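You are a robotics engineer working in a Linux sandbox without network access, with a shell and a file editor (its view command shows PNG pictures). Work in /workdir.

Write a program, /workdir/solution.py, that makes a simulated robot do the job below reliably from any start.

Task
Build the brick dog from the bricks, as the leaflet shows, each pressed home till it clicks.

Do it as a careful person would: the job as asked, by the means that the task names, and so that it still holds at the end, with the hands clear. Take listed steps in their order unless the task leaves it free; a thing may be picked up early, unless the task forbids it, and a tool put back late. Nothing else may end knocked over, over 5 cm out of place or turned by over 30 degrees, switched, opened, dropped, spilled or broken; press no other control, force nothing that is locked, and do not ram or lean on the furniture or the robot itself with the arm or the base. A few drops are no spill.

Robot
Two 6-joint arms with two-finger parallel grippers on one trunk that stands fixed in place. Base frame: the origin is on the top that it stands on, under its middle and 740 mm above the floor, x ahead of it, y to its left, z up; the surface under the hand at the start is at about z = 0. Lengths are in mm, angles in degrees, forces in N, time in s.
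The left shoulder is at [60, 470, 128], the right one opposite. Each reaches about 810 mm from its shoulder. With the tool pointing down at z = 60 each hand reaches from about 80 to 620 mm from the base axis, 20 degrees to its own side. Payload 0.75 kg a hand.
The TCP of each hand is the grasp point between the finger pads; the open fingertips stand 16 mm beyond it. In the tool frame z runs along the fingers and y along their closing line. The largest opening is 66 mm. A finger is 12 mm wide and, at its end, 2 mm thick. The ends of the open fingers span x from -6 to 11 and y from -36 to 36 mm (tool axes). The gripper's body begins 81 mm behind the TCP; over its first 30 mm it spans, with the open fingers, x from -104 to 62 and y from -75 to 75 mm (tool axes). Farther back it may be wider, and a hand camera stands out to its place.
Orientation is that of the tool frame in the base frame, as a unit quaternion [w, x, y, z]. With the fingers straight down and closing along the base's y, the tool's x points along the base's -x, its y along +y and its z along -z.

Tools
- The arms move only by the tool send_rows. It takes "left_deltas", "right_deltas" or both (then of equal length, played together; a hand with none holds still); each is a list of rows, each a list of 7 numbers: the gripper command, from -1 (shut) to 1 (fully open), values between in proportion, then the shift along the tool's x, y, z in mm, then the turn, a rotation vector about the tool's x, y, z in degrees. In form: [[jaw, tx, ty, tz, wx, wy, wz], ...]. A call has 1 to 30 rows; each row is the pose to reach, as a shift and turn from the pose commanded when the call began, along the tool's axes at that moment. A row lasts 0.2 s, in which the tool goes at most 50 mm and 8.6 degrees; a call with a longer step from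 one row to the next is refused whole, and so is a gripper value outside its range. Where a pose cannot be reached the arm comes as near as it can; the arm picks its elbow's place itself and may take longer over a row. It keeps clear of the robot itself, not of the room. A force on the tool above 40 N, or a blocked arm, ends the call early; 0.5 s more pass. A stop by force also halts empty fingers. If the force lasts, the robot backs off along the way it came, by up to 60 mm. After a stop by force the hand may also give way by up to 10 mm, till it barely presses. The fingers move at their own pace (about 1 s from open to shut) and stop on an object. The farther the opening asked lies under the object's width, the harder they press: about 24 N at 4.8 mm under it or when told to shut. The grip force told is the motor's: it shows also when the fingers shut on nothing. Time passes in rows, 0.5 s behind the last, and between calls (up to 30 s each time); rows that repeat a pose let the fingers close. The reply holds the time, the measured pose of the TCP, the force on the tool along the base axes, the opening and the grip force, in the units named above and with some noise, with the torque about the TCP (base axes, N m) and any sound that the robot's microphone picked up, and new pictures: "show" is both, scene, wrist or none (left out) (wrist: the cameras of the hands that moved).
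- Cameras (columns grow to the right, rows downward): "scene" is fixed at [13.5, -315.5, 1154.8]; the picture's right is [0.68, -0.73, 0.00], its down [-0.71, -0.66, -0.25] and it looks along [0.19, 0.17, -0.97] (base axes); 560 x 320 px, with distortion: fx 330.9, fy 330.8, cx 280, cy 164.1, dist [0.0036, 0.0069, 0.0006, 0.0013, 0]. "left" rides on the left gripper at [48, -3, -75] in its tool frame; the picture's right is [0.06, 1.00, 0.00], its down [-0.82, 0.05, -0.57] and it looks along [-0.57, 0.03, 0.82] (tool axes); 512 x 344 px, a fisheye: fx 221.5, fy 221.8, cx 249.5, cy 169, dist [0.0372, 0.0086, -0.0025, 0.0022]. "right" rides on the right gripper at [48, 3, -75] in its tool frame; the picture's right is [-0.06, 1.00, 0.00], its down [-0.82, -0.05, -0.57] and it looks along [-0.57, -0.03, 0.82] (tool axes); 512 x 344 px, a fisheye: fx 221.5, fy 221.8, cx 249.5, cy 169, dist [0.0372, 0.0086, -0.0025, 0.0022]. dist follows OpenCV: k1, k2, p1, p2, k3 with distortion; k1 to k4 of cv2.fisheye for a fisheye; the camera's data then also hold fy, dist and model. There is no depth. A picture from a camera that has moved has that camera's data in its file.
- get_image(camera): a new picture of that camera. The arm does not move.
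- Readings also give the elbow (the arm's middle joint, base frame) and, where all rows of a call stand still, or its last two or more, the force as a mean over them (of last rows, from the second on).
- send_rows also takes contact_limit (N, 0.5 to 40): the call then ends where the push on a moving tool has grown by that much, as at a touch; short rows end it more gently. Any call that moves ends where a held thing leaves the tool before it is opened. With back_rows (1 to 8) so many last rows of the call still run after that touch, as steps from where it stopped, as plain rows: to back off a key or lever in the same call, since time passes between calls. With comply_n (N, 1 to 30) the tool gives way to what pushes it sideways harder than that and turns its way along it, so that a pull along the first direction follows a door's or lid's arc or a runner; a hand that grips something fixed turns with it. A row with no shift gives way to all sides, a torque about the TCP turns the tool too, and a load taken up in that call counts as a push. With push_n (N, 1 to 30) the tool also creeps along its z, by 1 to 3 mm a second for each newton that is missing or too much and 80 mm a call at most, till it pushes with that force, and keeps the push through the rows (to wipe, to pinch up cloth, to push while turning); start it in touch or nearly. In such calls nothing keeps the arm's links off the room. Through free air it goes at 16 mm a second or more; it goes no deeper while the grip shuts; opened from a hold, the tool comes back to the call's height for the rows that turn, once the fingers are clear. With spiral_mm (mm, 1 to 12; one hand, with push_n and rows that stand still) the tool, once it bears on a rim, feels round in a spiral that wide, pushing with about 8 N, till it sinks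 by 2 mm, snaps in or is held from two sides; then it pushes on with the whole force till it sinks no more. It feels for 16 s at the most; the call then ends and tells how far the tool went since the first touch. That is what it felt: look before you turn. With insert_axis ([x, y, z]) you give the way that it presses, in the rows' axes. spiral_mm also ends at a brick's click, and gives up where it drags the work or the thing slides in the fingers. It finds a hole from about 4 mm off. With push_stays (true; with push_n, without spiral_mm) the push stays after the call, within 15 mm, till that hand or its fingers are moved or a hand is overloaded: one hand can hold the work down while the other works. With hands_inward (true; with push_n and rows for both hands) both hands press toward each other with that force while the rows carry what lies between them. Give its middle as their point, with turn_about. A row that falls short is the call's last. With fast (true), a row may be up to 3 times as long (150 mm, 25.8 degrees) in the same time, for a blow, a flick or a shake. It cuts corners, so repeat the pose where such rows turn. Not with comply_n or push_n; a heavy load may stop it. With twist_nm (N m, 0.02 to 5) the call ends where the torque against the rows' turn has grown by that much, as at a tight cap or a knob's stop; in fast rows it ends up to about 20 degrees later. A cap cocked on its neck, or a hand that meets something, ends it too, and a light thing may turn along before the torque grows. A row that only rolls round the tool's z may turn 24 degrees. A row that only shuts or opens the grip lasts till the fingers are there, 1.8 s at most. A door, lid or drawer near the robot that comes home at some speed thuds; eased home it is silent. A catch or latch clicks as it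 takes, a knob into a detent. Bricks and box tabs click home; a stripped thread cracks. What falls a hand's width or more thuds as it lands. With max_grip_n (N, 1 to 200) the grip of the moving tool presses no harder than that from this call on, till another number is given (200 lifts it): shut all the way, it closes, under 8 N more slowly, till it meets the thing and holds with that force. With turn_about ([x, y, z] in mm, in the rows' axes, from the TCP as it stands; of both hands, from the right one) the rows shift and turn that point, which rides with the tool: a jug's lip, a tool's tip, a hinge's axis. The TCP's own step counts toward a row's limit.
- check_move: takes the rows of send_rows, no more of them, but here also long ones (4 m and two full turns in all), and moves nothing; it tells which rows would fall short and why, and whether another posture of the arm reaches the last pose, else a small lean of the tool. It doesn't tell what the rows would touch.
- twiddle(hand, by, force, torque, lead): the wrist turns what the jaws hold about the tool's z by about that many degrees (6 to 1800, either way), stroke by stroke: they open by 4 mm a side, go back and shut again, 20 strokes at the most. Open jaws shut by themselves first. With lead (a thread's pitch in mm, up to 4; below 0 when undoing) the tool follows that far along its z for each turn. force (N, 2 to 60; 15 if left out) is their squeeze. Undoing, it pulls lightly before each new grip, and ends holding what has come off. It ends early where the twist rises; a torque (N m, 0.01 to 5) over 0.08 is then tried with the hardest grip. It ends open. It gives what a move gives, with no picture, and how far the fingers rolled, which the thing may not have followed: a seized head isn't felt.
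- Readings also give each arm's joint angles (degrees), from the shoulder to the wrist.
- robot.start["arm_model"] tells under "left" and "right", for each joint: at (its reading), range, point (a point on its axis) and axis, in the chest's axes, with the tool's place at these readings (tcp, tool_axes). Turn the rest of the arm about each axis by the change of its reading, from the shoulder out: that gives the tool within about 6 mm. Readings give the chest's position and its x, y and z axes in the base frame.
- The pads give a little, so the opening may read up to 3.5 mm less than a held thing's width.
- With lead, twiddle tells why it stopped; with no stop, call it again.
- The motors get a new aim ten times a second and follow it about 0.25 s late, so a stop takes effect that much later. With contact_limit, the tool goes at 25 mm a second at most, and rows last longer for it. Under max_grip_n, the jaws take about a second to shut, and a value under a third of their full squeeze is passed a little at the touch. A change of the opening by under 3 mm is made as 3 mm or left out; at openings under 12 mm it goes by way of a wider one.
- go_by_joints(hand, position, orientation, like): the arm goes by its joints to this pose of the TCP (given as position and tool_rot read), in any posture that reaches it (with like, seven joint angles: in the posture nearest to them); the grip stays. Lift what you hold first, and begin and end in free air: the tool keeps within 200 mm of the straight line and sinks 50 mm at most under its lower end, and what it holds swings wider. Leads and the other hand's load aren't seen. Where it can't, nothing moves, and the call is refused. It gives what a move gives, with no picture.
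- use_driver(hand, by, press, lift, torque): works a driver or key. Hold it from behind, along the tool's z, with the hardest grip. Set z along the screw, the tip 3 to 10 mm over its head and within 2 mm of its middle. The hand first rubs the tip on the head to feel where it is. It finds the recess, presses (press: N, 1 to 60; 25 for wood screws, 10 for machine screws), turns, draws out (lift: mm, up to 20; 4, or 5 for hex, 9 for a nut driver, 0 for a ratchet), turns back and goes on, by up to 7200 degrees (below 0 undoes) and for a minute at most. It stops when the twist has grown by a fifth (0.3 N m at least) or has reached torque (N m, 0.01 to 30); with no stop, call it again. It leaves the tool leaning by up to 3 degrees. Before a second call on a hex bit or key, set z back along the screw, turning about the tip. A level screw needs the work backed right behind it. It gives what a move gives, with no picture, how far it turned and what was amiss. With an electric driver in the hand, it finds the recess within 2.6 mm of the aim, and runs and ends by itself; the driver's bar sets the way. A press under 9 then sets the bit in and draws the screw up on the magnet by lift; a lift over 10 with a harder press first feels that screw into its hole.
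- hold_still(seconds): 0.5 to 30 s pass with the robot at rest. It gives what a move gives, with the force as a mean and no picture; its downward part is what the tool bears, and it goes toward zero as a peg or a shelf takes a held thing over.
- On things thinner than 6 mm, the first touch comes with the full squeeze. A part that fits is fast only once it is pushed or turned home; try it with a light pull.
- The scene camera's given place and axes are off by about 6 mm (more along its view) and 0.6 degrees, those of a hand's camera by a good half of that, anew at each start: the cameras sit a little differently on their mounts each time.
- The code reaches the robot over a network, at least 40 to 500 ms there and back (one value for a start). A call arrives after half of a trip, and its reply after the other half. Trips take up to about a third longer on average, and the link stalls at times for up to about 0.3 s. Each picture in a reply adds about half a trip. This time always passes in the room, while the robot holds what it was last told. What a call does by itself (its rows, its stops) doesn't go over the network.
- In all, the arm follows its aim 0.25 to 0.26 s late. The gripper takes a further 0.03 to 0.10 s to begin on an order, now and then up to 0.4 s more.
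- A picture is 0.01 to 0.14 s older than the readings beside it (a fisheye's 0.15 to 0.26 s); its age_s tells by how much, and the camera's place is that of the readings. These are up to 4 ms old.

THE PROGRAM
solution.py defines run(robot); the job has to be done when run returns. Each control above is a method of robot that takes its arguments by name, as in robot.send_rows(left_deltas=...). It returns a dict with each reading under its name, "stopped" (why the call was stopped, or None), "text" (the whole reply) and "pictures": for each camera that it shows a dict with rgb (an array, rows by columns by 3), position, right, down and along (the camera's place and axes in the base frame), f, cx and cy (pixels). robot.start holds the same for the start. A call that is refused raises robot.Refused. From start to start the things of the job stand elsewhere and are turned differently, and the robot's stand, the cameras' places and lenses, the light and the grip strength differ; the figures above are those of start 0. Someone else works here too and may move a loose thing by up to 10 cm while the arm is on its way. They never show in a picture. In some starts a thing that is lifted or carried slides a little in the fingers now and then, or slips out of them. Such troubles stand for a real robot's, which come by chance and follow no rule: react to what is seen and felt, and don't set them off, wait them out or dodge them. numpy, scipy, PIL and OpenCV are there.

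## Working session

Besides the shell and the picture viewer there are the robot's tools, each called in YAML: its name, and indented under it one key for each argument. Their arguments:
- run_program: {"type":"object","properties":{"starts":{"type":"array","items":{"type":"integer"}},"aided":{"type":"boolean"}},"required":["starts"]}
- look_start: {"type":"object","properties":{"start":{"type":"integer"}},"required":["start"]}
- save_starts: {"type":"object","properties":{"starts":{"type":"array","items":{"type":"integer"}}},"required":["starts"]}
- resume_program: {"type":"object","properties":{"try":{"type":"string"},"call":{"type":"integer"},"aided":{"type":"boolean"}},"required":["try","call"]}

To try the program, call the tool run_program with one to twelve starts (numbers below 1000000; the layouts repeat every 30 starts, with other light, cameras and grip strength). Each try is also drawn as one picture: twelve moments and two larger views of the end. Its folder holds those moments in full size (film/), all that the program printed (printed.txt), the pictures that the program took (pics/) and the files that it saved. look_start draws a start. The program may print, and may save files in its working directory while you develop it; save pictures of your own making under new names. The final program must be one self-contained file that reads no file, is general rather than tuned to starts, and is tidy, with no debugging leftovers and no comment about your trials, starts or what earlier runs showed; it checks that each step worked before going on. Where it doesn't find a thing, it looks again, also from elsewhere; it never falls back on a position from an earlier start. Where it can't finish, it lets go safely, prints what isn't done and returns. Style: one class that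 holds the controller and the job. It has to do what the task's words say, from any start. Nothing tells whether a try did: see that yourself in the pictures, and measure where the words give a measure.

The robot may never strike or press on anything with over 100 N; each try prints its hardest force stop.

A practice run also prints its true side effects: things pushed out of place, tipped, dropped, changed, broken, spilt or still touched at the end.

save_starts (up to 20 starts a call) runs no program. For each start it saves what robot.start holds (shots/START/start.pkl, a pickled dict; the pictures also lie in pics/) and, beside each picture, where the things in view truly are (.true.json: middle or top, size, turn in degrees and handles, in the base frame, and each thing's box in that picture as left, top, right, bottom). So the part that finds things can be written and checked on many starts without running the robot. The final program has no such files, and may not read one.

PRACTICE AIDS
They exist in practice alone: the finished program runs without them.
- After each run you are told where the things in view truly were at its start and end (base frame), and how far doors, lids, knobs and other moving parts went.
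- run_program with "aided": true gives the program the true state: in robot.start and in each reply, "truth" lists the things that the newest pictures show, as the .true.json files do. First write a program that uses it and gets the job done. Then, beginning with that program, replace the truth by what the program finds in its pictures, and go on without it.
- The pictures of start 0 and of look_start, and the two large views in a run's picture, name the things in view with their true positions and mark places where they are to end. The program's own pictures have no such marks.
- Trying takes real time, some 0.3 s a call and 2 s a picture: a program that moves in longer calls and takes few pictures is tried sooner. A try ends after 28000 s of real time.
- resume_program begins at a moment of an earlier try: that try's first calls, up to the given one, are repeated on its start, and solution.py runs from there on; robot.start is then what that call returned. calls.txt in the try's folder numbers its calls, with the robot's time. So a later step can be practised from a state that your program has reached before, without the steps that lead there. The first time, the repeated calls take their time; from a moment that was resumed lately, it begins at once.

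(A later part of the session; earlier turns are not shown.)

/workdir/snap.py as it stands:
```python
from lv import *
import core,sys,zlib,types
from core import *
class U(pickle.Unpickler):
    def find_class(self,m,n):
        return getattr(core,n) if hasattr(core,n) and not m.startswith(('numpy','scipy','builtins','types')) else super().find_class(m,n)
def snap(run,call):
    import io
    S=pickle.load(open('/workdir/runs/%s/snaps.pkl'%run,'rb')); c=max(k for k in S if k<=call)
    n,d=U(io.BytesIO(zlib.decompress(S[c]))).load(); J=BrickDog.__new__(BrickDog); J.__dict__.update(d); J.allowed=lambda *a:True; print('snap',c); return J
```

run_program:
  starts: [97,100,101,107,90,91,92,93,94,95,96,98]

```text
start 97: the program ran to its end; ended at 1516 s after 709 calls; force stops 0; side effects: none; picture: runs/042_start97/film.png
truly, at the start (base frame, mm): green base plate middle [271.0, -68.0, 5.0], turned 26.0 degrees; white two-by-four brick middle [310.0, -280.0, 12.0], turned 168.0 degrees; white two-by-four brick middle [347.0, -350.0, 12.0], turned -22.0 degrees; red round brick middle [296.0, -194.0, 12.0], turned -145.0 degrees; orange two-by-two brick middle [143.0, -199.0, 12.0], turned -124.0 degrees; orange two-by-two brick middle [195.0, -459.0, 12.0], turned 161.0 degrees; white two-by-eight brick middle [542.0, 154.0, 12.0], turned -32.0 degrees; orange two-by-two brick middle [431.0, -193.0, 12.0], turned -94.0 degrees; black two-by-three brick middle [463.0, -135.0, 12.0], turned 168.0 degrees; orange two-by-three brick middle [453.0, -1.0, 12.0], turned -66.0 degrees; orange two-by-two sloped brick middle [300.0, 191.0, 12.0], turned 90.0 degrees; blue two-by-three building plate middle [207.0, -559.0, 5.0], turned -39.0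 degrees; white one-by-two brick middle [183.0, 174.0, 12.0], turned 97.0 degrees; white two-by-four brick middle [354.0, -471.0, 12.0], turned -146.0 degrees; orange two-by-four brick middle [402.0, 77.0, 12.0], turned 131.0 degrees; black round plate middle [279.0, -522.0, 5.0], turned -73.0 degrees
truly, at the end (base frame, mm): green base plate middle [263.0, -75.0, 5.0], turned 28.0 degrees; white two-by-four brick middle [291.0, -60.0, 101.0], turned -152.0 degrees; white two-by-four brick middle [291.0, -60.0, 18.0], turned 118.0 degrees; red round brick middle [333.0, -38.0, 18.0], turned -152.0 degrees; orange two-by-two brick middle [206.0, -105.0, 37.0], turned -152.0 degrees; orange two-by-two brick middle [277.0, -68.0, 140.0], turned -62.0 degrees; white two-by-eight brick middle [248.0, -83.0, 57.0], turned 28.0 degrees; orange two-by-two brick middle [291.0, -60.0, 37.0], turned -62.0 degrees; black two-by-three brick middle [241.0, -87.0, 76.0], turned 28.0 degrees; orange two-by-three brick middle [284.0, -64.0, 76.0], turned 28.0 degrees; orange two-by-two sloped brick middle [206.0, -105.0, 95.0], turned 28.0 degrees; blue two-by-three building plate middle [284.0, -64.0, 89.0], turned 28.0 degrees; white one-by-two brick middle [199.0, -109.0, 114.0], turned 118.0 degrees; white two-by-four brick middle [206.0, -105.0, 18.0], turned -62.0 degrees; orange two-by-four brick middle [277.0, -68.0, 121.0], turned 118.0 degrees; black round plate middle [305.0, -53.0, 114.0], turned -62.0 degrees
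The dog is built, and every piece has been pressed home.
parts 18 joints 18 clicks 18 t 1515.6 cpu 100

start 100: the program ran to its end; ended at 1306 s after 562 calls; force stops 0; side effects: none; picture: runs/042_start100/film.png
truly, at the start (base frame, mm): green base plate middle [321.0, -122.0, 5.0], turned -91.0 degrees; white two-by-four brick middle [342.0, -431.0, 12.0], turned 56.0 degrees; white two-by-four brick middle [190.0, -174.0, 12.0], turned 116.0 degrees; red round brick middle [428.0, -290.0, 12.0], turned 10.0 degrees; orange two-by-two brick middle [383.0, -353.0, 12.0], turned -171.0 degrees; orange two-by-two brick middle [442.0, -183.0, 12.0], turned 27.0 degrees; white two-by-eight brick middle [473.0, 145.0, 12.0], turned -80.0 degrees; orange two-by-two brick middle [407.0, -54.0, 12.0], turned -79.0 degrees; black two-by-three brick middle [252.0, 95.0, 12.0], turned 142.0 degrees; orange two-by-three brick middle [354.0, 80.0, 12.0], turned -176.0 degrees; orange two-by-two sloped brick middle [481.0, 273.0, 12.0], turned 120.0 degrees; blue two-by-three building plate middle [352.0, -530.0, 5.0], turned 155.0 degrees; white one-by-two brick middle [385.0, 320.0, 12.0], turned 83.0 degrees; white two-by-four brick middle [188.0, -550.0, 12.0], turned -59.0 degrees; orange two-by-four brick middle [189.0, -78.0, 12.0], turned -69.0 degrees; black round plate middle [466.0, -461.0, 5.0], turned -172.0 degrees
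truly, at the end (base frame, mm): green base plate middle [309.0, -128.0, 5.0], turned -88.0 degrees; white two-by-four brick middle [312.0, -192.0, 18.0], turned 2.0 degrees; white two-by-four brick middle [308.0, -96.0, 18.0], turned 2.0 degrees; red round brick middle [306.0, -48.0, 18.0], turned 92.0 degrees; orange two-by-two brick middle [308.0, -96.0, 37.0], turned -178.0 degrees; orange two-by-two brick middle [312.0, -192.0, 37.0], turned 2.0 degrees; white two-by-eight brick middle [310.0, -144.0, 57.0], turned -88.0 degrees; orange two-by-two brick middle [312.0, -192.0, 76.0], turned 2.0 degrees; black two-by-three brick middle [310.0, -152.0, 76.0], turned -88.0 degrees; orange two-by-three brick middle [308.0, -104.0, 76.0], turned 92.0 degrees; orange two-by-two sloped brick middle [312.0, -192.0, 95.0], turned 92.0 degrees; blue two-by-three building plate middle [308.0, -104.0, 89.0], turned -88.0 degrees; white one-by-two brick middle [312.0, -200.0, 114.0], turned 2.0 degrees; white two-by-four brick middle [308.0, -96.0, 101.0], turned -88.0 degrees; orange two-by-four brick middle [308.0, -112.0, 121.0], turned -178.0 degrees; black round plate middle [307.0, -80.0, 114.0], turned -88.0 degrees
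The dog is built, and every piece has been pressed home.
parts 18 joints 18 clicks 18 t 1306.3 cpu 96

start 101: the program ran to its end; ended at 1493 s after 711 calls; force stops 0; side effects: none; picture: runs/042_start101/film.png
truly, at the start (base frame, mm): green base plate middle [224.0, -113.0, 5.0], turned -19.0 degrees; white two-by-four brick middle [390.0, -247.0, 12.0], turned 31.0 degrees; white two-by-four brick middle [141.0, -272.0, 12.0], turned 137.0 degrees; red round brick middle [279.0, -504.0, 12.0], turned -38.0 degrees; orange two-by-two brick middle [293.0, -3.0, 12.0], turned -172.0 degrees; orange two-by-two brick middle [355.0, -343.0, 12.0], turned -153.0 degrees; white two-by-eight brick middle [231.0, 185.0, 12.0], turned 52.0 degrees; orange two-by-two brick middle [312.0, -408.0, 12.0], turned -57.0 degrees; black two-by-three brick middle [151.0, 66.0, 12.0], turned 114.0 degrees; orange two-by-three brick middle [445.0, -99.0, 12.0], turned -157.0 degrees; orange two-by-two sloped brick middle [425.0, 285.0, 12.0], turned -91.0 degrees; blue two-by-three building plate middle [610.0, -303.0, 5.0], turned 132.0 degrees; white one-by-two brick middle [234.0, 76.0, 12.0], turned -169.0 degrees; white two-by-four brick middle [345.0, 21.0, 12.0], turned -84.0 degrees; orange two-by-four brick middle [503.0, 239.0, 12.0], turned 0.0 degrees; black round plate middle [263.0, -311.0, 5.0], turned 59.0 degrees
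truly, at the end (base frame, mm): green base plate middle [221.0, -131.0, 5.0], turned -18.0 degrees; white two-by-four brick middle [160.0, -111.0, 18.0], turned 72.0 degrees; white two-by-four brick middle [251.0, -141.0, 18.0], turned 72.0 degrees; red round brick middle [297.0, -156.0, 18.0], turned -18.0 degrees; orange two-by-two brick middle [160.0, -111.0, 76.0], turned -108.0 degrees; orange two-by-two brick middle [160.0, -111.0, 37.0], turned -108.0 degrees; white two-by-eight brick middle [206.0, -126.0, 57.0], turned -18.0 degrees; orange two-by-two brick middle [251.0, -141.0, 37.0], turned -18.0 degrees; black two-by-three brick middle [198.0, -124.0, 76.0], turned -18.0 degrees; orange two-by-three brick middle [244.0, -139.0, 76.0], turned 162.0 degrees; orange two-by-two sloped brick middle [160.0, -111.0, 95.0], turned -18.0 degrees; blue two-by-three building plate middle [244.0, -139.0, 89.0], turned 162.0 degrees; white one-by-two brick middle [153.0, -109.0, 114.0], turned -109.0 degrees; white two-by-four brick middle [251.0, -141.0, 101.0], turned 162.0 degrees; orange two-by-four brick middle [236.0, -137.0, 121.0], turned -108.0 degrees; black round plate middle [267.0, -146.0, 114.0], turned -18.0 degrees
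The dog is built, and every piece has been pressed home.
parts 18 joints 18 clicks 18 t 1493.2 cpu 100

start 107: the program ran to its end; ended at 1840 s after 866 calls; force stops 0; side effects: none; picture: runs/042_start107/film.png
truly, at the start (base frame, mm): green base plate middle [296.0, -186.0, 5.0], turned -94.0 degrees; white two-by-four brick middle [451.0, -70.0, 12.0], turned 171.0 degrees; white two-by-four brick middle [400.0, -323.0, 12.0], turned -115.0 degrees; red round brick middle [206.0, -136.0, 12.0], turned -12.0 degrees; orange two-by-two brick middle [389.0, -128.0, 12.0], turned 150.0 degrees; orange two-by-two brick middle [205.0, -357.0, 12.0], turned -2.0 degrees; white two-by-eight brick middle [444.0, 129.0, 12.0], turned -102.0 degrees; orange two-by-two brick middle [425.0, -229.0, 12.0], turned 111.0 degrees; black two-by-three brick middle [296.0, 170.0, 12.0], turned -180.0 degrees; orange two-by-three brick middle [282.0, 268.0, 12.0], turned -14.0 degrees; orange two-by-two sloped brick middle [60.0, 160.0, 12.0], turned -104.0 degrees; blue two-by-three building plate middle [177.0, -532.0, 5.0], turned -100.0 degrees; white one-by-two brick middle [253.0, -27.0, 12.0], turned -32.0 degrees; white two-by-four brick middle [329.0, -477.0, 12.0], turned 52.0 degrees; orange two-by-four brick middle [349.0, -5.0, 12.0], turned 174.0 degrees; black round plate middle [176.0, -615.0, 5.0], turned 14.0 degrees
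truly, at the end (base frame, mm): green base plate middle [280.0, -198.0, 5.0], turned -93.0 degrees; white two-by-four brick middle [282.0, -166.0, 101.0], turned 87.0 degrees; white two-by-four brick middle [277.0, -262.0, 18.0], turned 177.0 degrees; red round brick middle [285.0, -118.0, 18.0], turned -3.0 degrees; orange two-by-two brick middle [281.0, -182.0, 140.0], turned -3.0 degrees; white two-by-eight brick middle [279.0, -214.0, 57.0], turned -93.0 degrees; orange two-by-two brick middle [276.0, -262.0, 76.0], turned 177.0 degrees; black two-by-three brick middle [279.0, -222.0, 76.0], turned 87.0 degrees; orange two-by-three brick middle [281.0, -174.0, 76.0], turned -93.0 degrees; orange two-by-two sloped brick middle [276.0, -262.0, 95.0], turned 87.0 degrees; blue two-by-three building plate middle [281.0, -174.0, 89.0], turned 87.0 degrees; white one-by-two brick middle [276.0, -270.0, 114.0], turned -3.0 degrees; white two-by-four brick middle [282.0, -166.0, 18.0], turned -3.0 degrees; orange two-by-four brick middle [281.0, -182.0, 121.0], turned 177.0 degrees; black round plate middle [282.0, -150.0, 114.0], turned 87.0 degrees; orange two-by-two brick middle [277.0, -262.0, 37.0], turned -3.0 degrees
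The dog is built, and every piece has been pressed home.
parts 18 joints 18 clicks 19 t 1839.8 cpu 97

start 90: the program ran to its end; ended at 1418 s after 663 calls; force stops 0; side effects: none; picture: runs/042_start90/film.png
truly, at the start (base frame, mm): green base plate middle [302.0, -206.0, 5.0], turned 89.0 degrees; white two-by-four brick middle [417.0, -166.0, 12.0], turned 79.0 degrees; white two-by-four brick middle [180.0, -271.0, 12.0], turned 28.0 degrees; red round brick middle [248.0, -575.0, 12.0], turned -33.0 degrees; orange two-by-two brick middle [161.0, -353.0, 12.0], turned -154.0 degrees; orange two-by-two brick middle [300.0, -417.0, 12.0], turned 51.0 degrees; white two-by-eight brick middle [100.0, -116.0, 12.0], turned 19.0 degrees; orange two-by-two brick middle [314.0, -637.0, 12.0], turned -177.0 degrees; black two-by-three brick middle [162.0, 131.0, 12.0], turned 53.0 degrees; orange two-by-three brick middle [327.0, -61.0, 12.0], turned 41.0 degrees; orange two-by-two sloped brick middle [240.0, 117.0, 12.0], turned 65.0 degrees; blue two-by-three building plate middle [389.0, -401.0, 5.0], turned -170.0 degrees; white one-by-two brick middle [303.0, 122.0, 12.0], turned -92.0 degrees; white two-by-four brick middle [423.0, -288.0, 12.0], turned -121.0 degrees; orange two-by-four brick middle [282.0, 270.0, 12.0], turned 83.0 degrees; black round plate middle [178.0, -500.0, 5.0], turned 95.0 degrees
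truly, at the end (base frame, mm): green base plate middle [294.0, -224.0, 5.0], turned 90.0 degrees; white two-by-four brick middle [294.0, -192.0, 101.0], turned 90.0 degrees; white two-by-four brick middle [294.0, -192.0, 18.0], turned 0.0 degrees; red round brick middle [295.0, -144.0, 18.0], turned 90.0 degrees; orange two-by-two brick middle [293.0, -288.0, 76.0], turned -90.0 degrees; orange two-by-two brick middle [294.0, -288.0, 37.0], turned 0.0 degrees; white two-by-eight brick middle [294.0, -240.0, 57.0], turned 90.0 degrees; orange two-by-two brick middle [294.0, -192.0, 37.0], turned 90.0 degrees; black two-by-three brick middle [294.0, -248.0, 76.0], turned 90.0 degrees; orange two-by-three brick middle [294.0, -200.0, 76.0], turned 90.0 degrees; orange two-by-two sloped brick middle [293.0, -288.0, 95.0], turned 90.0 degrees; blue two-by-three building plate middle [294.0, -200.0, 89.0], turned -90.0 degrees; white one-by-two brick middle [293.0, -296.0, 114.0], turned -180.0 degrees; white two-by-four brick middle [294.0, -288.0, 18.0], turned 180.0 degrees; orange two-by-four brick middle [293.0, -208.0, 121.0], turned 0.0 degrees; black round plate middle [294.0, -176.0, 114.0], turned 180.0 degrees
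The dog is built, and every piece has been pressed home.
parts 18 joints 18 clicks 19 t 1417.7 cpu 96

start 91: the program ran to its end; ended at 1515 s after 655 calls; force stops 1, the hardest at 41 N; side effects: none; picture: runs/042_start91/film.png
truly, at the start (base frame, mm): green base plate middle [322.0, -6.0, 5.0], turned -93.0 degrees; white two-by-four brick middle [179.0, -53.0, 12.0], turned -53.0 degrees; white two-by-four brick middle [424.0, -215.0, 12.0], turned 106.0 degrees; red round brick middle [326.0, -209.0, 12.0], turned -128.0 degrees; orange two-by-two brick middle [258.0, -372.0, 12.0], turned -96.0 degrees; orange two-by-two brick middle [181.0, -171.0, 12.0], turned 37.0 degrees; white two-by-eight brick middle [492.0, 328.0, 12.0], turned -110.0 degrees; orange two-by-two brick middle [115.0, -186.0, 12.0], turned 105.0 degrees; black two-by-three brick middle [443.0, -87.0, 12.0], turned -13.0 degrees; orange two-by-three brick middle [331.0, 231.0, 12.0], turned 55.0 degrees; orange two-by-two sloped brick middle [242.0, 160.0, 12.0], turned -127.0 degrees; blue two-by-three building plate middle [99.0, -268.0, 5.0], turned 138.0 degrees; white one-by-two brick middle [364.0, 306.0, 12.0], turned 171.0 degrees; white two-by-four brick middle [230.0, -469.0, 12.0], turned 177.0 degrees; orange two-by-four brick middle [193.0, 300.0, 12.0], turned -77.0 degrees; black round plate middle [419.0, -414.0, 5.0], turned -66.0 degrees
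truly, at the end (base frame, mm): green base plate middle [319.0, -6.0, 5.0], turned -91.0 degrees; white two-by-four brick middle [320.0, 58.0, 18.0], turned -1.0 degrees; white two-by-four brick middle [318.0, -38.0, 18.0], turned -1.0 degrees; red round brick middle [317.0, -86.0, 18.0], turned 179.0 degrees; orange two-by-two brick middle [319.0, -22.0, 140.0], turned -91.0 degrees; orange two-by-two brick middle [320.0, 58.0, 76.0], turned 89.0 degrees; white two-by-eight brick middle [319.0, 10.0, 57.0], turned 89.0 degrees; orange two-by-two brick middle [318.0, -38.0, 37.0], turned -1.0 degrees; black two-by-three brick middle [319.0, 18.0, 76.0], turned 89.0 degrees; orange two-by-three brick middle [318.0, -30.0, 76.0], turned 89.0 degrees; orange two-by-two sloped brick middle [320.0, 58.0, 95.0], turned -91.0 degrees; blue two-by-three building plate middle [318.0, -30.0, 89.0], turned 89.0 degrees; white one-by-two brick middle [320.0, 66.0, 114.0], turned 179.0 degrees; white two-by-four brick middle [318.0, -38.0, 101.0], turned -91.0 degrees; orange two-by-four brick middle [318.0, -22.0, 121.0], turned 179.0 degrees; black round plate middle [318.0, -54.0, 114.0], turned 179.0 degrees
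The dog is built, and every piece has been pressed home.
parts 18 joints 18 clicks 20 t 1515.3 cpu 85

start 92: the program ran to its end; ended at 1841 s after 820 calls; force stops 2, the hardest at 50 N; side effects: none; picture: runs/042_start92/film.png
truly, at the start (base frame, mm): green base plate middle [243.0, 126.0, 5.0], turned 97.0 degrees; white two-by-four brick middle [305.0, -319.0, 12.0], turned -86.0 degrees; white two-by-four brick middle [156.0, -15.0, 12.0], turned 177.0 degrees; red round brick middle [63.0, -276.0, 12.0], turned -39.0 degrees; orange two-by-two brick middle [272.0, -192.0, 12.0], turned -58.0 degrees; orange two-by-two brick middle [139.0, -218.0, 12.0], turned 119.0 degrees; white two-by-eight brick middle [438.0, 118.0, 12.0], turned -151.0 degrees; orange two-by-two brick middle [355.0, -403.0, 12.0], turned -140.0 degrees; black two-by-three brick middle [208.0, 370.0, 12.0], turned -42.0 degrees; orange two-by-three brick middle [343.0, -203.0, 12.0], turned -144.0 degrees; orange two-by-two sloped brick middle [335.0, 286.0, 12.0], turned -35.0 degrees; blue two-by-three building plate middle [547.0, -436.0, 5.0], turned -83.0 degrees; white one-by-two brick middle [356.0, 217.0, 12.0], turned -42.0 degrees; white two-by-four brick middle [374.0, -49.0, 12.0], turned -31.0 degrees; orange two-by-four brick middle [456.0, 23.0, 12.0], turned -11.0 degrees; black round plate middle [210.0, -345.0, 5.0], turned -60.0 degrees
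truly, at the end (base frame, mm): green base plate middle [242.0, 120.0, 5.0], turned 102.0 degrees; white two-by-four brick middle [249.0, 88.0, 101.0], turned -78.0 degrees; white two-by-four brick middle [229.0, 182.0, 18.0], turned -168.0 degrees; red round brick middle [259.0, 41.0, 18.0], turned -78.0 degrees; orange two-by-two brick middle [245.0, 104.0, 140.0], turned -169.0 degrees; white two-by-eight brick middle [239.0, 135.0, 57.0], turned 102.0 degrees; orange two-by-two brick middle [229.0, 182.0, 76.0], turned -78.0 degrees; black two-by-three brick middle [237.0, 143.0, 76.0], turned -78.0 degrees; orange two-by-three brick middle [247.0, 96.0, 76.0], turned -78.0 degrees; orange two-by-two sloped brick middle [229.0, 182.0, 95.0], turned -78.0 degrees; white one-by-two brick middle [227.0, 190.0, 114.0], turned -168.0 degrees; white two-by-four brick middle [249.0, 88.0, 18.0], turned 12.0 degrees; black round plate middle [252.0, 72.0, 114.0], turned -168.0 degrees; orange two-by-two brick middle [229.0, 182.0, 37.0], turned 102.0 degrees; black two-by-two sloped brick middle [277.0, 110.0, 140.0], turned 12.0 degrees; black two-by-two sloped brick middle [214.0, 97.0, 140.0], turned -168.0 degrees
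The dog is built, and every piece has been pressed home.
parts 18 joints 18 clicks 18 t 1840.9 cpu 115

start 93: the program ran to its end; ended at 1494 s after 753 calls; force stops 0; side effects: none; picture: runs/042_start93/film.png
truly, at the start (base frame, mm): green base plate middle [68.0, -169.0, 5.0], turned -170.0 degrees; white two-by-four brick middle [319.0, -462.0, 12.0], turned -21.0 degrees; white two-by-four brick middle [279.0, -610.0, 12.0], turned -31.0 degrees; red round brick middle [257.0, -355.0, 12.0], turned -100.0 degrees; orange two-by-two brick middle [224.0, -526.0, 12.0], turned -27.0 degrees; orange two-by-two brick middle [377.0, -569.0, 12.0], turned -113.0 degrees; white two-by-eight brick middle [402.0, -55.0, 12.0], turned 11.0 degrees; orange two-by-two brick middle [298.0, -222.0, 12.0], turned 82.0 degrees; black two-by-three brick middle [365.0, -209.0, 12.0], turned 116.0 degrees; orange two-by-three brick middle [160.0, 40.0, 12.0], turned -62.0 degrees; orange two-by-two sloped brick middle [329.0, 49.0, 12.0], turned -111.0 degrees; blue two-by-three building plate middle [-12.0, -338.0, 5.0], turned 75.0 degrees; white one-by-two brick middle [329.0, -149.0, 12.0], turned -148.0 degrees; white two-by-four brick middle [378.0, -384.0, 12.0], turned 175.0 degrees; orange two-by-four brick middle [413.0, 173.0, 12.0], turned 22.0 degrees; black round plate middle [402.0, -274.0, 5.0], turned 58.0 degrees
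truly, at the end (base frame, mm): green base plate middle [53.0, -180.0, 5.0], turned -169.0 degrees; white two-by-four brick middle [84.0, -174.0, 101.0], turned 11.0 degrees; white two-by-four brick middle [-10.0, -193.0, 18.0], turned 101.0 degrees; red round brick middle [131.0, -165.0, 18.0], turned -79.0 degrees; orange two-by-two brick middle [84.0, -174.0, 37.0], turned 101.0 degrees; black two-by-three brick middle [29.0, -185.0, 76.0], turned 11.0 degrees; orange two-by-two sloped brick middle [-10.0, -193.0, 95.0], turned 11.0 degrees; white one-by-two brick middle [-18.0, -195.0, 114.0], turned 101.0 degrees; white two-by-four brick middle [84.0, -174.0, 18.0], turned -79.0 degrees; black round plate middle [100.0, -171.0, 114.0], turned 11.0 degrees; orange two-by-two brick middle [68.0, -177.0, 140.0], turned -79.0 degrees; black two-by-two sloped brick middle [62.0, -146.0, 140.0], turned 102.0 degrees; black two-by-two sloped brick middle [74.0, -208.0, 140.0], turned -79.0 degrees; brown dog picture middle [292.0, 440.0, 16.0], turned -90.0 degrees; spotted dog picture middle [219.0, 440.0, 16.0], turned -90.0 degrees; black card middle [374.0, 440.0, 17.0], turned -90.0 degrees
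The dog is built, and every piece has been pressed home.
parts 18 joints 18 clicks 19 t 1494.5 cpu 98

start 94: the program ran to its end; ended at 1441 s after 853 calls; force stops 0; side effects: none; picture: runs/042_start94/film.png
truly, at the start (base frame, mm): green base plate middle [186.0, -194.0, 5.0], turned 41.0 degrees; white two-by-four brick middle [441.0, -153.0, 12.0], turned 99.0 degrees; white two-by-four brick middle [356.0, -229.0, 12.0], turned 88.0 degrees; red round brick middle [214.0, -452.0, 12.0], turned 74.0 degrees; orange two-by-two brick middle [116.0, -357.0, 12.0], turned -138.0 degrees; orange two-by-two brick middle [421.0, -227.0, 12.0], turned 16.0 degrees; white two-by-eight brick middle [177.0, 196.0, 12.0], turned -64.0 degrees; orange two-by-two brick middle [217.0, -328.0, 12.0], turned -72.0 degrees; black two-by-three brick middle [372.0, -119.0, 12.0], turned -110.0 degrees; orange two-by-three brick middle [425.0, 113.0, 12.0], turned -48.0 degrees; orange two-by-two sloped brick middle [273.0, 260.0, 12.0], turned 170.0 degrees; blue two-by-three building plate middle [316.0, -375.0, 5.0], turned -116.0 degrees; white one-by-two brick middle [252.0, 61.0, 12.0], turned -158.0 degrees; white two-by-four brick middle [461.0, -404.0, 12.0], turned 157.0 degrees; orange two-by-four brick middle [276.0, 345.0, 12.0], turned -174.0 degrees; black round plate middle [393.0, -511.0, 5.0], turned -130.0 degrees
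truly, at the end (base frame, mm): green base plate middle [186.0, -203.0, 5.0], turned 36.0 degrees; white two-by-four brick middle [212.0, -184.0, 101.0], turned 36.0 degrees; white two-by-four brick middle [212.0, -184.0, 18.0], turned 126.0 degrees; red round brick middle [251.0, -156.0, 18.0], turned 126.0 degrees; orange two-by-two brick middle [135.0, -241.0, 76.0], turned -144.0 degrees; orange two-by-two brick middle [135.0, -241.0, 37.0], turned 36.0 degrees; white two-by-eight brick middle [174.0, -213.0, 57.0], turned -144.0 degrees; orange two-by-two brick middle [212.0, -184.0, 37.0], turned -54.0 degrees; black two-by-three brick middle [167.0, -217.0, 76.0], turned -144.0 degrees; orange two-by-three brick middle [206.0, -189.0, 76.0], turned -144.0 degrees; orange two-by-two sloped brick middle [135.0, -241.0, 95.0], turned 37.0 degrees; blue two-by-three building plate middle [206.0, -189.0, 89.0], turned -144.0 degrees; white one-by-two brick middle [129.0, -246.0, 114.0], turned 127.0 degrees; white two-by-four brick middle [135.0, -241.0, 18.0], turned -54.0 degrees; orange two-by-four brick middle [199.0, -193.0, 121.0], turned 127.0 degrees; black round plate middle [225.0, -175.0, 114.0], turned -54.0 degrees
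The dog is built, and every piece has been pressed home.
parts 18 joints 18 clicks 18 t 1441.3 cpu 105

start 95: the program ran to its end; ended at 1674 s after 718 calls; force stops 0; side effects: none; picture: runs/042_start95/film.png
truly, at the start (base frame, mm): green base plate middle [271.0, -93.0, 5.0], turned 22.0 degrees; white two-by-four brick middle [283.0, -384.0, 12.0], turned -158.0 degrees; white two-by-four brick middle [355.0, -214.0, 12.0], turned 16.0 degrees; red round brick middle [437.0, -54.0, 12.0], turned -157.0 degrees; orange two-by-two brick middle [354.0, -317.0, 12.0], turned 9.0 degrees; orange two-by-two brick middle [82.0, -329.0, 12.0], turned -72.0 degrees; white two-by-eight brick middle [286.0, 73.0, 12.0], turned 51.0 degrees; orange two-by-two brick middle [180.0, -316.0, 12.0], turned 100.0 degrees; black two-by-three brick middle [308.0, 191.0, 12.0], turned -36.0 degrees; orange two-by-three brick middle [461.0, 75.0, 12.0], turned 58.0 degrees; orange two-by-two sloped brick middle [195.0, 257.0, 12.0], turned 83.0 degrees; blue two-by-three building plate middle [455.0, -414.0, 5.0], turned 111.0 degrees; white one-by-two brick middle [536.0, 247.0, 12.0], turned -38.0 degrees; white two-by-four brick middle [469.0, -275.0, 12.0], turned -76.0 degrees; orange two-by-four brick middle [110.0, 159.0, 12.0], turned -66.0 degrees; black round plate middle [273.0, -553.0, 5.0], turned 126.0 degrees
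truly, at the end (base frame, mm): green base plate middle [241.0, -114.0, 5.0], turned 23.0 degrees; white two-by-four brick middle [271.0, -101.0, 101.0], turned -157.0 degrees; white two-by-four brick middle [182.0, -139.0, 18.0], turned 113.0 degrees; red round brick middle [315.0, -83.0, 18.0], turned 113.0 degrees; orange two-by-two brick middle [182.0, -139.0, 37.0], turned 23.0 degrees; orange two-by-two brick middle [182.0, -139.0, 76.0], turned -157.0 degrees; white two-by-eight brick middle [226.0, -120.0, 57.0], turned 23.0 degrees; orange two-by-two brick middle [256.0, -107.0, 140.0], turned -157.0 degrees; black two-by-three brick middle [219.0, -123.0, 76.0], turned -157.0 degrees; orange two-by-three brick middle [263.0, -105.0, 76.0], turned 23.0 degrees; orange two-by-two sloped brick middle [182.0, -139.0, 95.0], turned 23.0 degrees; blue two-by-three building plate middle [263.0, -105.0, 89.0], turned -157.0 degrees; white one-by-two brick middle [175.0, -142.0, 114.0], turned 113.0 degrees; white two-by-four brick middle [271.0, -102.0, 18.0], turned -67.0 degrees; orange two-by-four brick middle [256.0, -107.0, 121.0], turned -67.0 degrees; black round plate middle [285.0, -95.0, 114.0], turned 113.0 degrees
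The dog is built, and every piece has been pressed home.
parts 18 joints 18 clicks 19 t 1674.4 cpu 122

start 96: the program ran to its end; ended at 1684 s after 722 calls; force stops 0; side effects: none; picture: runs/042_start96/film.png
truly, at the start (base frame, mm): green base plate middle [311.0, -112.0, 5.0], turned -88.0 degrees; white two-by-four brick middle [472.0, -307.0, 12.0], turned -94.0 degrees; white two-by-four brick middle [508.0, -454.0, 12.0], turned -38.0 degrees; red round brick middle [244.0, -517.0, 12.0], turned 116.0 degrees; orange two-by-two brick middle [352.0, -245.0, 12.0], turned -110.0 degrees; orange two-by-two brick middle [405.0, -503.0, 12.0], turned -49.0 degrees; white two-by-eight brick middle [405.0, 107.0, 12.0], turned -111.0 degrees; orange two-by-two brick middle [463.0, -63.0, 12.0], turned 41.0 degrees; black two-by-three brick middle [178.0, 12.0, 12.0], turned 96.0 degrees; orange two-by-three brick middle [319.0, 42.0, 12.0], turned -109.0 degrees; orange two-by-two sloped brick middle [303.0, 345.0, 12.0], turned -16.0 degrees; blue two-by-three building plate middle [281.0, -265.0, 5.0], turned 120.0 degrees; white one-by-two brick middle [392.0, -30.0, 12.0], turned 56.0 degrees; white two-by-four brick middle [283.0, -366.0, 12.0], turned 112.0 degrees; orange two-by-four brick middle [568.0, 195.0, 12.0], turned 79.0 degrees; black round plate middle [157.0, -190.0, 5.0], turned -128.0 degrees
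truly, at the end (base frame, mm): green base plate middle [305.0, -116.0, 5.0], turned -89.0 degrees; white two-by-four brick middle [304.0, -84.0, 18.0], turned -179.0 degrees; white two-by-four brick middle [306.0, -180.0, 18.0], turned 1.0 degrees; red round brick middle [303.0, -36.0, 18.0], turned -89.0 degrees; orange two-by-two brick middle [306.0, -180.0, 37.0], turned -89.0 degrees; orange two-by-two brick middle [304.0, -84.0, 37.0], turned 1.0 degrees; white two-by-eight brick middle [305.0, -132.0, 57.0], turned -89.0 degrees; orange two-by-two brick middle [306.0, -180.0, 76.0], turned 91.0 degrees; black two-by-three brick middle [305.0, -140.0, 76.0], turned 91.0 degrees; orange two-by-three brick middle [304.0, -92.0, 76.0], turned -89.0 degrees; orange two-by-two sloped brick middle [306.0, -180.0, 95.0], turned 91.0 degrees; blue two-by-three building plate middle [304.0, -92.0, 89.0], turned 91.0 degrees; white one-by-two brick middle [307.0, -188.0, 114.0], turned -179.0 degrees; white two-by-four brick middle [304.0, -84.0, 101.0], turned 91.0 degrees; orange two-by-four brick middle [304.0, -100.0, 121.0], turned -179.0 degrees; black round plate middle [304.0, -68.0, 114.0], turned -89.0 degrees
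The dog is built, and every piece has been pressed home.
parts 18 joints 18 clicks 18 t 1684.4 cpu 108

start 98: the program ran to its end; ended at 2136 s after 933 calls; force stops 1, the hardest at 43 N; side effects: none; picture: runs/042_start98/film.png
truly, at the start (base frame, mm): green base plate middle [74.0, 140.0, 5.0], turned 165.0 degrees; white two-by-four brick middle [118.0, -81.0, 12.0], turned -65.0 degrees; white two-by-four brick middle [237.0, -351.0, 12.0], turned -21.0 degrees; red round brick middle [397.0, -50.0, 12.0], turned 40.0 degrees; orange two-by-two brick middle [230.0, -263.0, 12.0], turned -28.0 degrees; orange two-by-two brick middle [403.0, -205.0, 12.0], turned -96.0 degrees; white two-by-eight brick middle [415.0, 180.0, 12.0], turned 87.0 degrees; orange two-by-two brick middle [13.0, -146.0, 12.0], turned -134.0 degrees; black two-by-three brick middle [309.0, 432.0, 12.0], turned -16.0 degrees; orange two-by-three brick middle [461.0, 333.0, 12.0], turned -57.0 degrees; orange two-by-two sloped brick middle [337.0, 162.0, 12.0], turned -54.0 degrees; blue two-by-three building plate middle [297.0, -155.0, 5.0], turned -77.0 degrees; white one-by-two brick middle [311.0, 224.0, 12.0], turned -129.0 degrees; white two-by-four brick middle [261.0, 61.0, 12.0], turned -69.0 degrees; orange two-by-four brick middle [234.0, 290.0, 12.0], turned 67.0 degrees; black round plate middle [223.0, -488.0, 5.0], turned 179.0 degrees
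truly, at the end (base frame, mm): green base plate middle [83.0, 182.0, 5.0], turned 163.0 degrees; white two-by-four brick middle [113.0, 173.0, 18.0], turned -107.0 degrees; white two-by-four brick middle [113.0, 172.0, 101.0], turned 163.0 degrees; red round brick middle [159.0, 158.0, 18.0], turned 73.0 degrees; orange two-by-two brick middle [98.0, 177.0, 140.0], turned -107.0 degrees; white two-by-eight brick middle [67.0, 187.0, 57.0], turned 163.0 degrees; orange two-by-two brick middle [21.0, 201.0, 76.0], turned -107.0 degrees; black two-by-three brick middle [60.0, 189.0, 76.0], turned -17.0 degrees; orange two-by-two sloped brick middle [21.0, 201.0, 95.0], turned -17.0 degrees; white one-by-two brick middle [14.0, 203.0, 114.0], turned -107.0 degrees; white two-by-four brick middle [21.0, 201.0, 18.0], turned -107.0 degrees; orange two-by-four brick middle [98.0, 177.0, 121.0], turned 73.0 degrees; black round plate middle [128.0, 168.0, 114.0], turned -107.0 degrees; orange two-by-two brick middle [21.0, 201.0, 37.0], turned -107.0 degrees; black two-by-two sloped brick middle [88.0, 146.0, 140.0], turned -107.0 degrees; black two-by-two sloped brick middle [107.0, 208.0, 140.0], turned 73.0 degrees
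The dog is built, and every piece has been pressed home.
parts 18 joints 18 clicks 18 t 2136.3 cpu 137
```

```bash
cd /workdir; export OMP_NUM_THREADS=1 OPENBLAS_NUM_THREADS=1; cp -r src src_ok042; cp final.py tmp/final_042.py; python t46.py 042 | tail -30 | cut -c1-200; python t47.py 042 | tail -30 | cut -c1-200
```

```text
  min hover 0.5..1.0 n   4 moved 1.89 aside med 1.60 <0.8: 0.25  hovmiss 0.51 slip in descent 0.28 lever 356 final h 1.1
  min hover 1.0..1.5 n   6 moved 2.87 aside med 1.11 <0.8: 0.17  hovmiss 0.28 slip in descent 0.61 lever 353 final h 1.3
  min hover 1.5..2.0 n   8 moved 3.47 aside med 1.68 <0.8: 0.12  hovmiss 0.37 slip in descent 0.53 lever 348 final h 1.2
  min hover 2.0..2.5 n   7 moved 1.99 aside med 1.36 <0.8: 0.43  hovmiss 0.37 slip in descent 0.50 lever 337 final h 0.7
  min hover 2.5..3.0 n   5 moved 2.05 aside med 0.71 <0.8: 0.60  hovmiss 0.32 slip in descent 0.38 lever 370 final h 0.5
  min hover 3.0..9.0 n  22 moved 2.21 aside med 1.41 <0.8: 0.27  hovmiss 0.34 slip in descent 0.52 lever 336 final h 0.3
red round     n  13 moved 0.26 aside 0.57
white 2x4     n  61 moved 0.39 aside 0.75
white 2x8     n  27 moved 0.30 aside 0.86
white 1x2     n  29 moved 0.24 aside 0.80
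orange 2x2    n  80 moved 0.32 aside 0.64
orange 2x3    n  18 moved 0.24 aside 0.64
orange 2x4    n  20 moved 0.34 aside 0.57
orange slope  n  20 moved 0.27 aside 0.62
black 2x3     n  23 moved 0.86 aside 0.80
black round   n  25 moved 2.50 aside 1.49
black slope   n  72 moved 2.34 aside 1.25
blue plate    n  25 moved 0.32 aside 0.75
042_start100 21 hover 3.5 sd 2.1 lever 435 moved 0.42 tries 3.4
042_start101 34 hover 3.8 sd 1.3 lever 419 moved 0.28 tries 3.2
042_start107 31 hover 3.2 sd 1.8 lever 361 moved 0.32 tries 3.2
042_start90 26 hover 4.1 sd 1.2 lever 345 moved 0.43 tries 3.4
042_start91 39 hover 2.2 sd 1.9 lever 525 moved 0.39 tries 3.0
042_start92 43 hover 2.6 sd 1.9 lever 414 moved 0.92 tries 3.8
042_start93 31 hover 3.8 sd 1.1 lever 308 moved 0.39 tries 4.1
042_start94 24 hover 3.0 sd 1.4 lever 293 moved 0.33 tries 2.8
042_start95 36 hover 2.3 sd 2.4 lever 454 moved 0.52 tries 3.5
042_start96 33 hover 3.0 sd 1.8 lever 434 moved 0.47 tries 3.8
042_start97 38 hover 3.3 sd 2.2 lever 475 moved 0.38 tries 3.3
042_start98 57 hover 3.7 sd 1.4 lever 322 moved 0.75 tries 3.6
A 5.2 start92 810 step 17 moved -3.0 gap 1.2 along -0.1 miss -0.5 -0.5 H -1.6 [-2.1  0.  -1.  -1.6 -0.5 -0. ]
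A 5.2 start92 803 step 17 moved -3.1 gap 1.3 along -0.3 miss 0.0 0.0 H -1.9 [-2.1  0.  -1.  -1.6 -0.5 -0. ]
A 5.2 start92 752 step 16 moved -1.4 gap 0.5 along 1.7 miss -1.2 -0.8 H 0.5 [ 2.1 -0.   1.   1.6  0.5  0. ]
A 5.4 start107 841 step 17 moved -1.3 gap 0.2 along -0.8 miss -0.5 -0.5 H 4.5 [ 1.6 -0.   1.7  1.5  0.7  0. ]
A 5.4 start107 847 step 17 moved -1.3 gap 0.1 along -0.3 miss -0.7 -0.5 H 2.2 [ 1.6 -0.   1.7  1.5  0.7  0. ]
A 5.8 start91 625 step 17 moved -0.0 gap -1.6 along 1.2 miss -1.0 -1.0 H -3.8 [-2.6  0.  -1.  -1.5 -0.8  0. ]
A 5.8 start91 598 step 16 moved -1.1 gap 0.4 along -0.1 miss -0.0 -0.0 H 0.2 [ 2.6 -0.   1.   1.6  0.7 -0. ]
A 5.8 start91 585 step 16 moved -1.5 gap 0.4 along -0.4 miss -0.5 -0.5 H -1.3 [ 2.5 -0.   1.   1.6  0.7 -0. ]
A 5.8 start100 500 step 16 moved -3.1 gap 1.6 along -1.5 miss -0.9 -0.9 H -0.0 [-1.9  0.  -1.8 -1.4 -0.7  0. ]
A 5.8 start100 505 step 16 moved -3.0 gap 1.6 along -0.1 miss -0.3 -0.3 H 0.1 [-1.9  0.  -1.8 -1.4 -0.8  0. ]
A 5.9 start98 596 step 14 moved -0.0 gap -0.6 along 0.4 miss 0.1 0.1 H 1.4 [-1.6  0.  -2.  -1.5 -0.9  0. ]
A 6.0 start107 804 step 16 moved -1.9 gap 0.8 along -0.5 miss -0.7 -0.7 H -0.0 [-1.6  0.  -2.1 -1.4 -0.9 -0. ]
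A 6.0 start107 814 step 16 moved -2.1 gap 0.8 along -0.5 miss -0.7 -0.7 H 0.1 [-1.6  0.  -2.1 -1.4 -0.9 -0. ]
A 6.1 start90 641 step 17 moved -0.9 gap 0.3 along 0.1 miss -0.1 -0.1 H 4.6 [ 1.4 -0.   2.3  1.3  1.  -0. ]
A 6.1 start100 553 step 17 moved -0.9 gap 0.1 along 0.5 miss -0.2 -0.2 H 2.8 [ 1.8 -0.   1.9  1.4  0.9 -0. ]
A 6.2 start96 706 step 17 moved -1.4 gap 0.3 along -0.3 miss -0.6 -0.6 H 2.3 [ 1.8 -0.   1.9  1.4  1.  -0. ]
A 6.4 start96 659 step 16 moved -1.6 gap 1.0 along -0.3 miss -0.1 -0.1 H -1.9 [-1.8  0.  -2.1 -1.3 -1.1  0. ]
A 6.4 start95 543 step 14 moved -5.2 gap 4.0 along -1.0 miss -1.8 -0.5 H -6.7 [-1.3  0.  -2.7 -0.9 -1.4 -0. ]
A 6.4 start95 549 step 14 moved -5.7 gap 3.0 along 0.2 miss -1.3 -1.3 H -1.7 [-1.3  0.  -2.7 -0.9 -1.4 -0. ]
A 6.5 start97 595 step 14 moved -2.9 gap 1.3 along -0.1 miss -1.2 -1.2 H -2.1 [-1.3  0.  -2.8 -0.9 -1.5  0. ]
A 6.5 start90 596 step 16 moved -0.8 gap 0.0 along 0.4 miss -0.1 -0.1 H -0.3 [-1.4  0.  -2.7 -1.1 -1.3 -0. ]
A 6.6 start97 295 step 8 moved -0.7 gap -0.7 along -1.4 miss -1.0 -1.0 H 3.8 [ 1.4  0.   3.1  1.1  1.  -0. ]
A 6.6 start97 300 step 8 moved -0.5 gap -0.3 along -0.6 miss -0.3 -0.3 H 5.4 [ 1.3  0.   3.2  1.1  1.  -0. ]
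A 6.8 start94 734 step 14 moved -2.0 gap 0.4 along 0.2 miss -0.7 -0.7 H -1.7 [-0.7  0.  -3.8 -0.7 -1.6 -0. ]
A 7.0 start95 282 step 8 moved -1.7 gap -0.7 along -0.3 miss -0.7 -0.7 H 4.5 [1.3 0.  3.4 1.  1.3 0. ]
A 7.0 start95 256 step 7 moved -2.1 gap 0.1 along -0.4 miss -1.3 -1.3 H 3.2 [1.4 0.  3.3 1.1 1.3 0. ]
A 7.1 start94 527 step 8 moved -0.9 gap -0.5 along -0.2 miss -0.8 -0.8 H 3.5 [0.7 0.  4.1 0.8 1.5 0. ]
A 7.1 start97 259 step 7 moved -1.5 gap -0.7 along -0.8 miss -1.3 -1.3 H 4.1 [ 1.4  0.   3.3  1.   1.4 -0. ]
A 7.1 start97 251 step 7 moved -0.5 gap -0.6 along -0.5 miss -0.3 -0.3 H 6.4 [ 1.4  0.   3.3  1.   1.4 -0. ]
A 7.2 start94 502 step 7 moved -0.7 gap -0.4 along 0.5 miss -0.7 -0.7 H 2.6 [0.7 0.  4.3 0.7 1.6 0. ]
```

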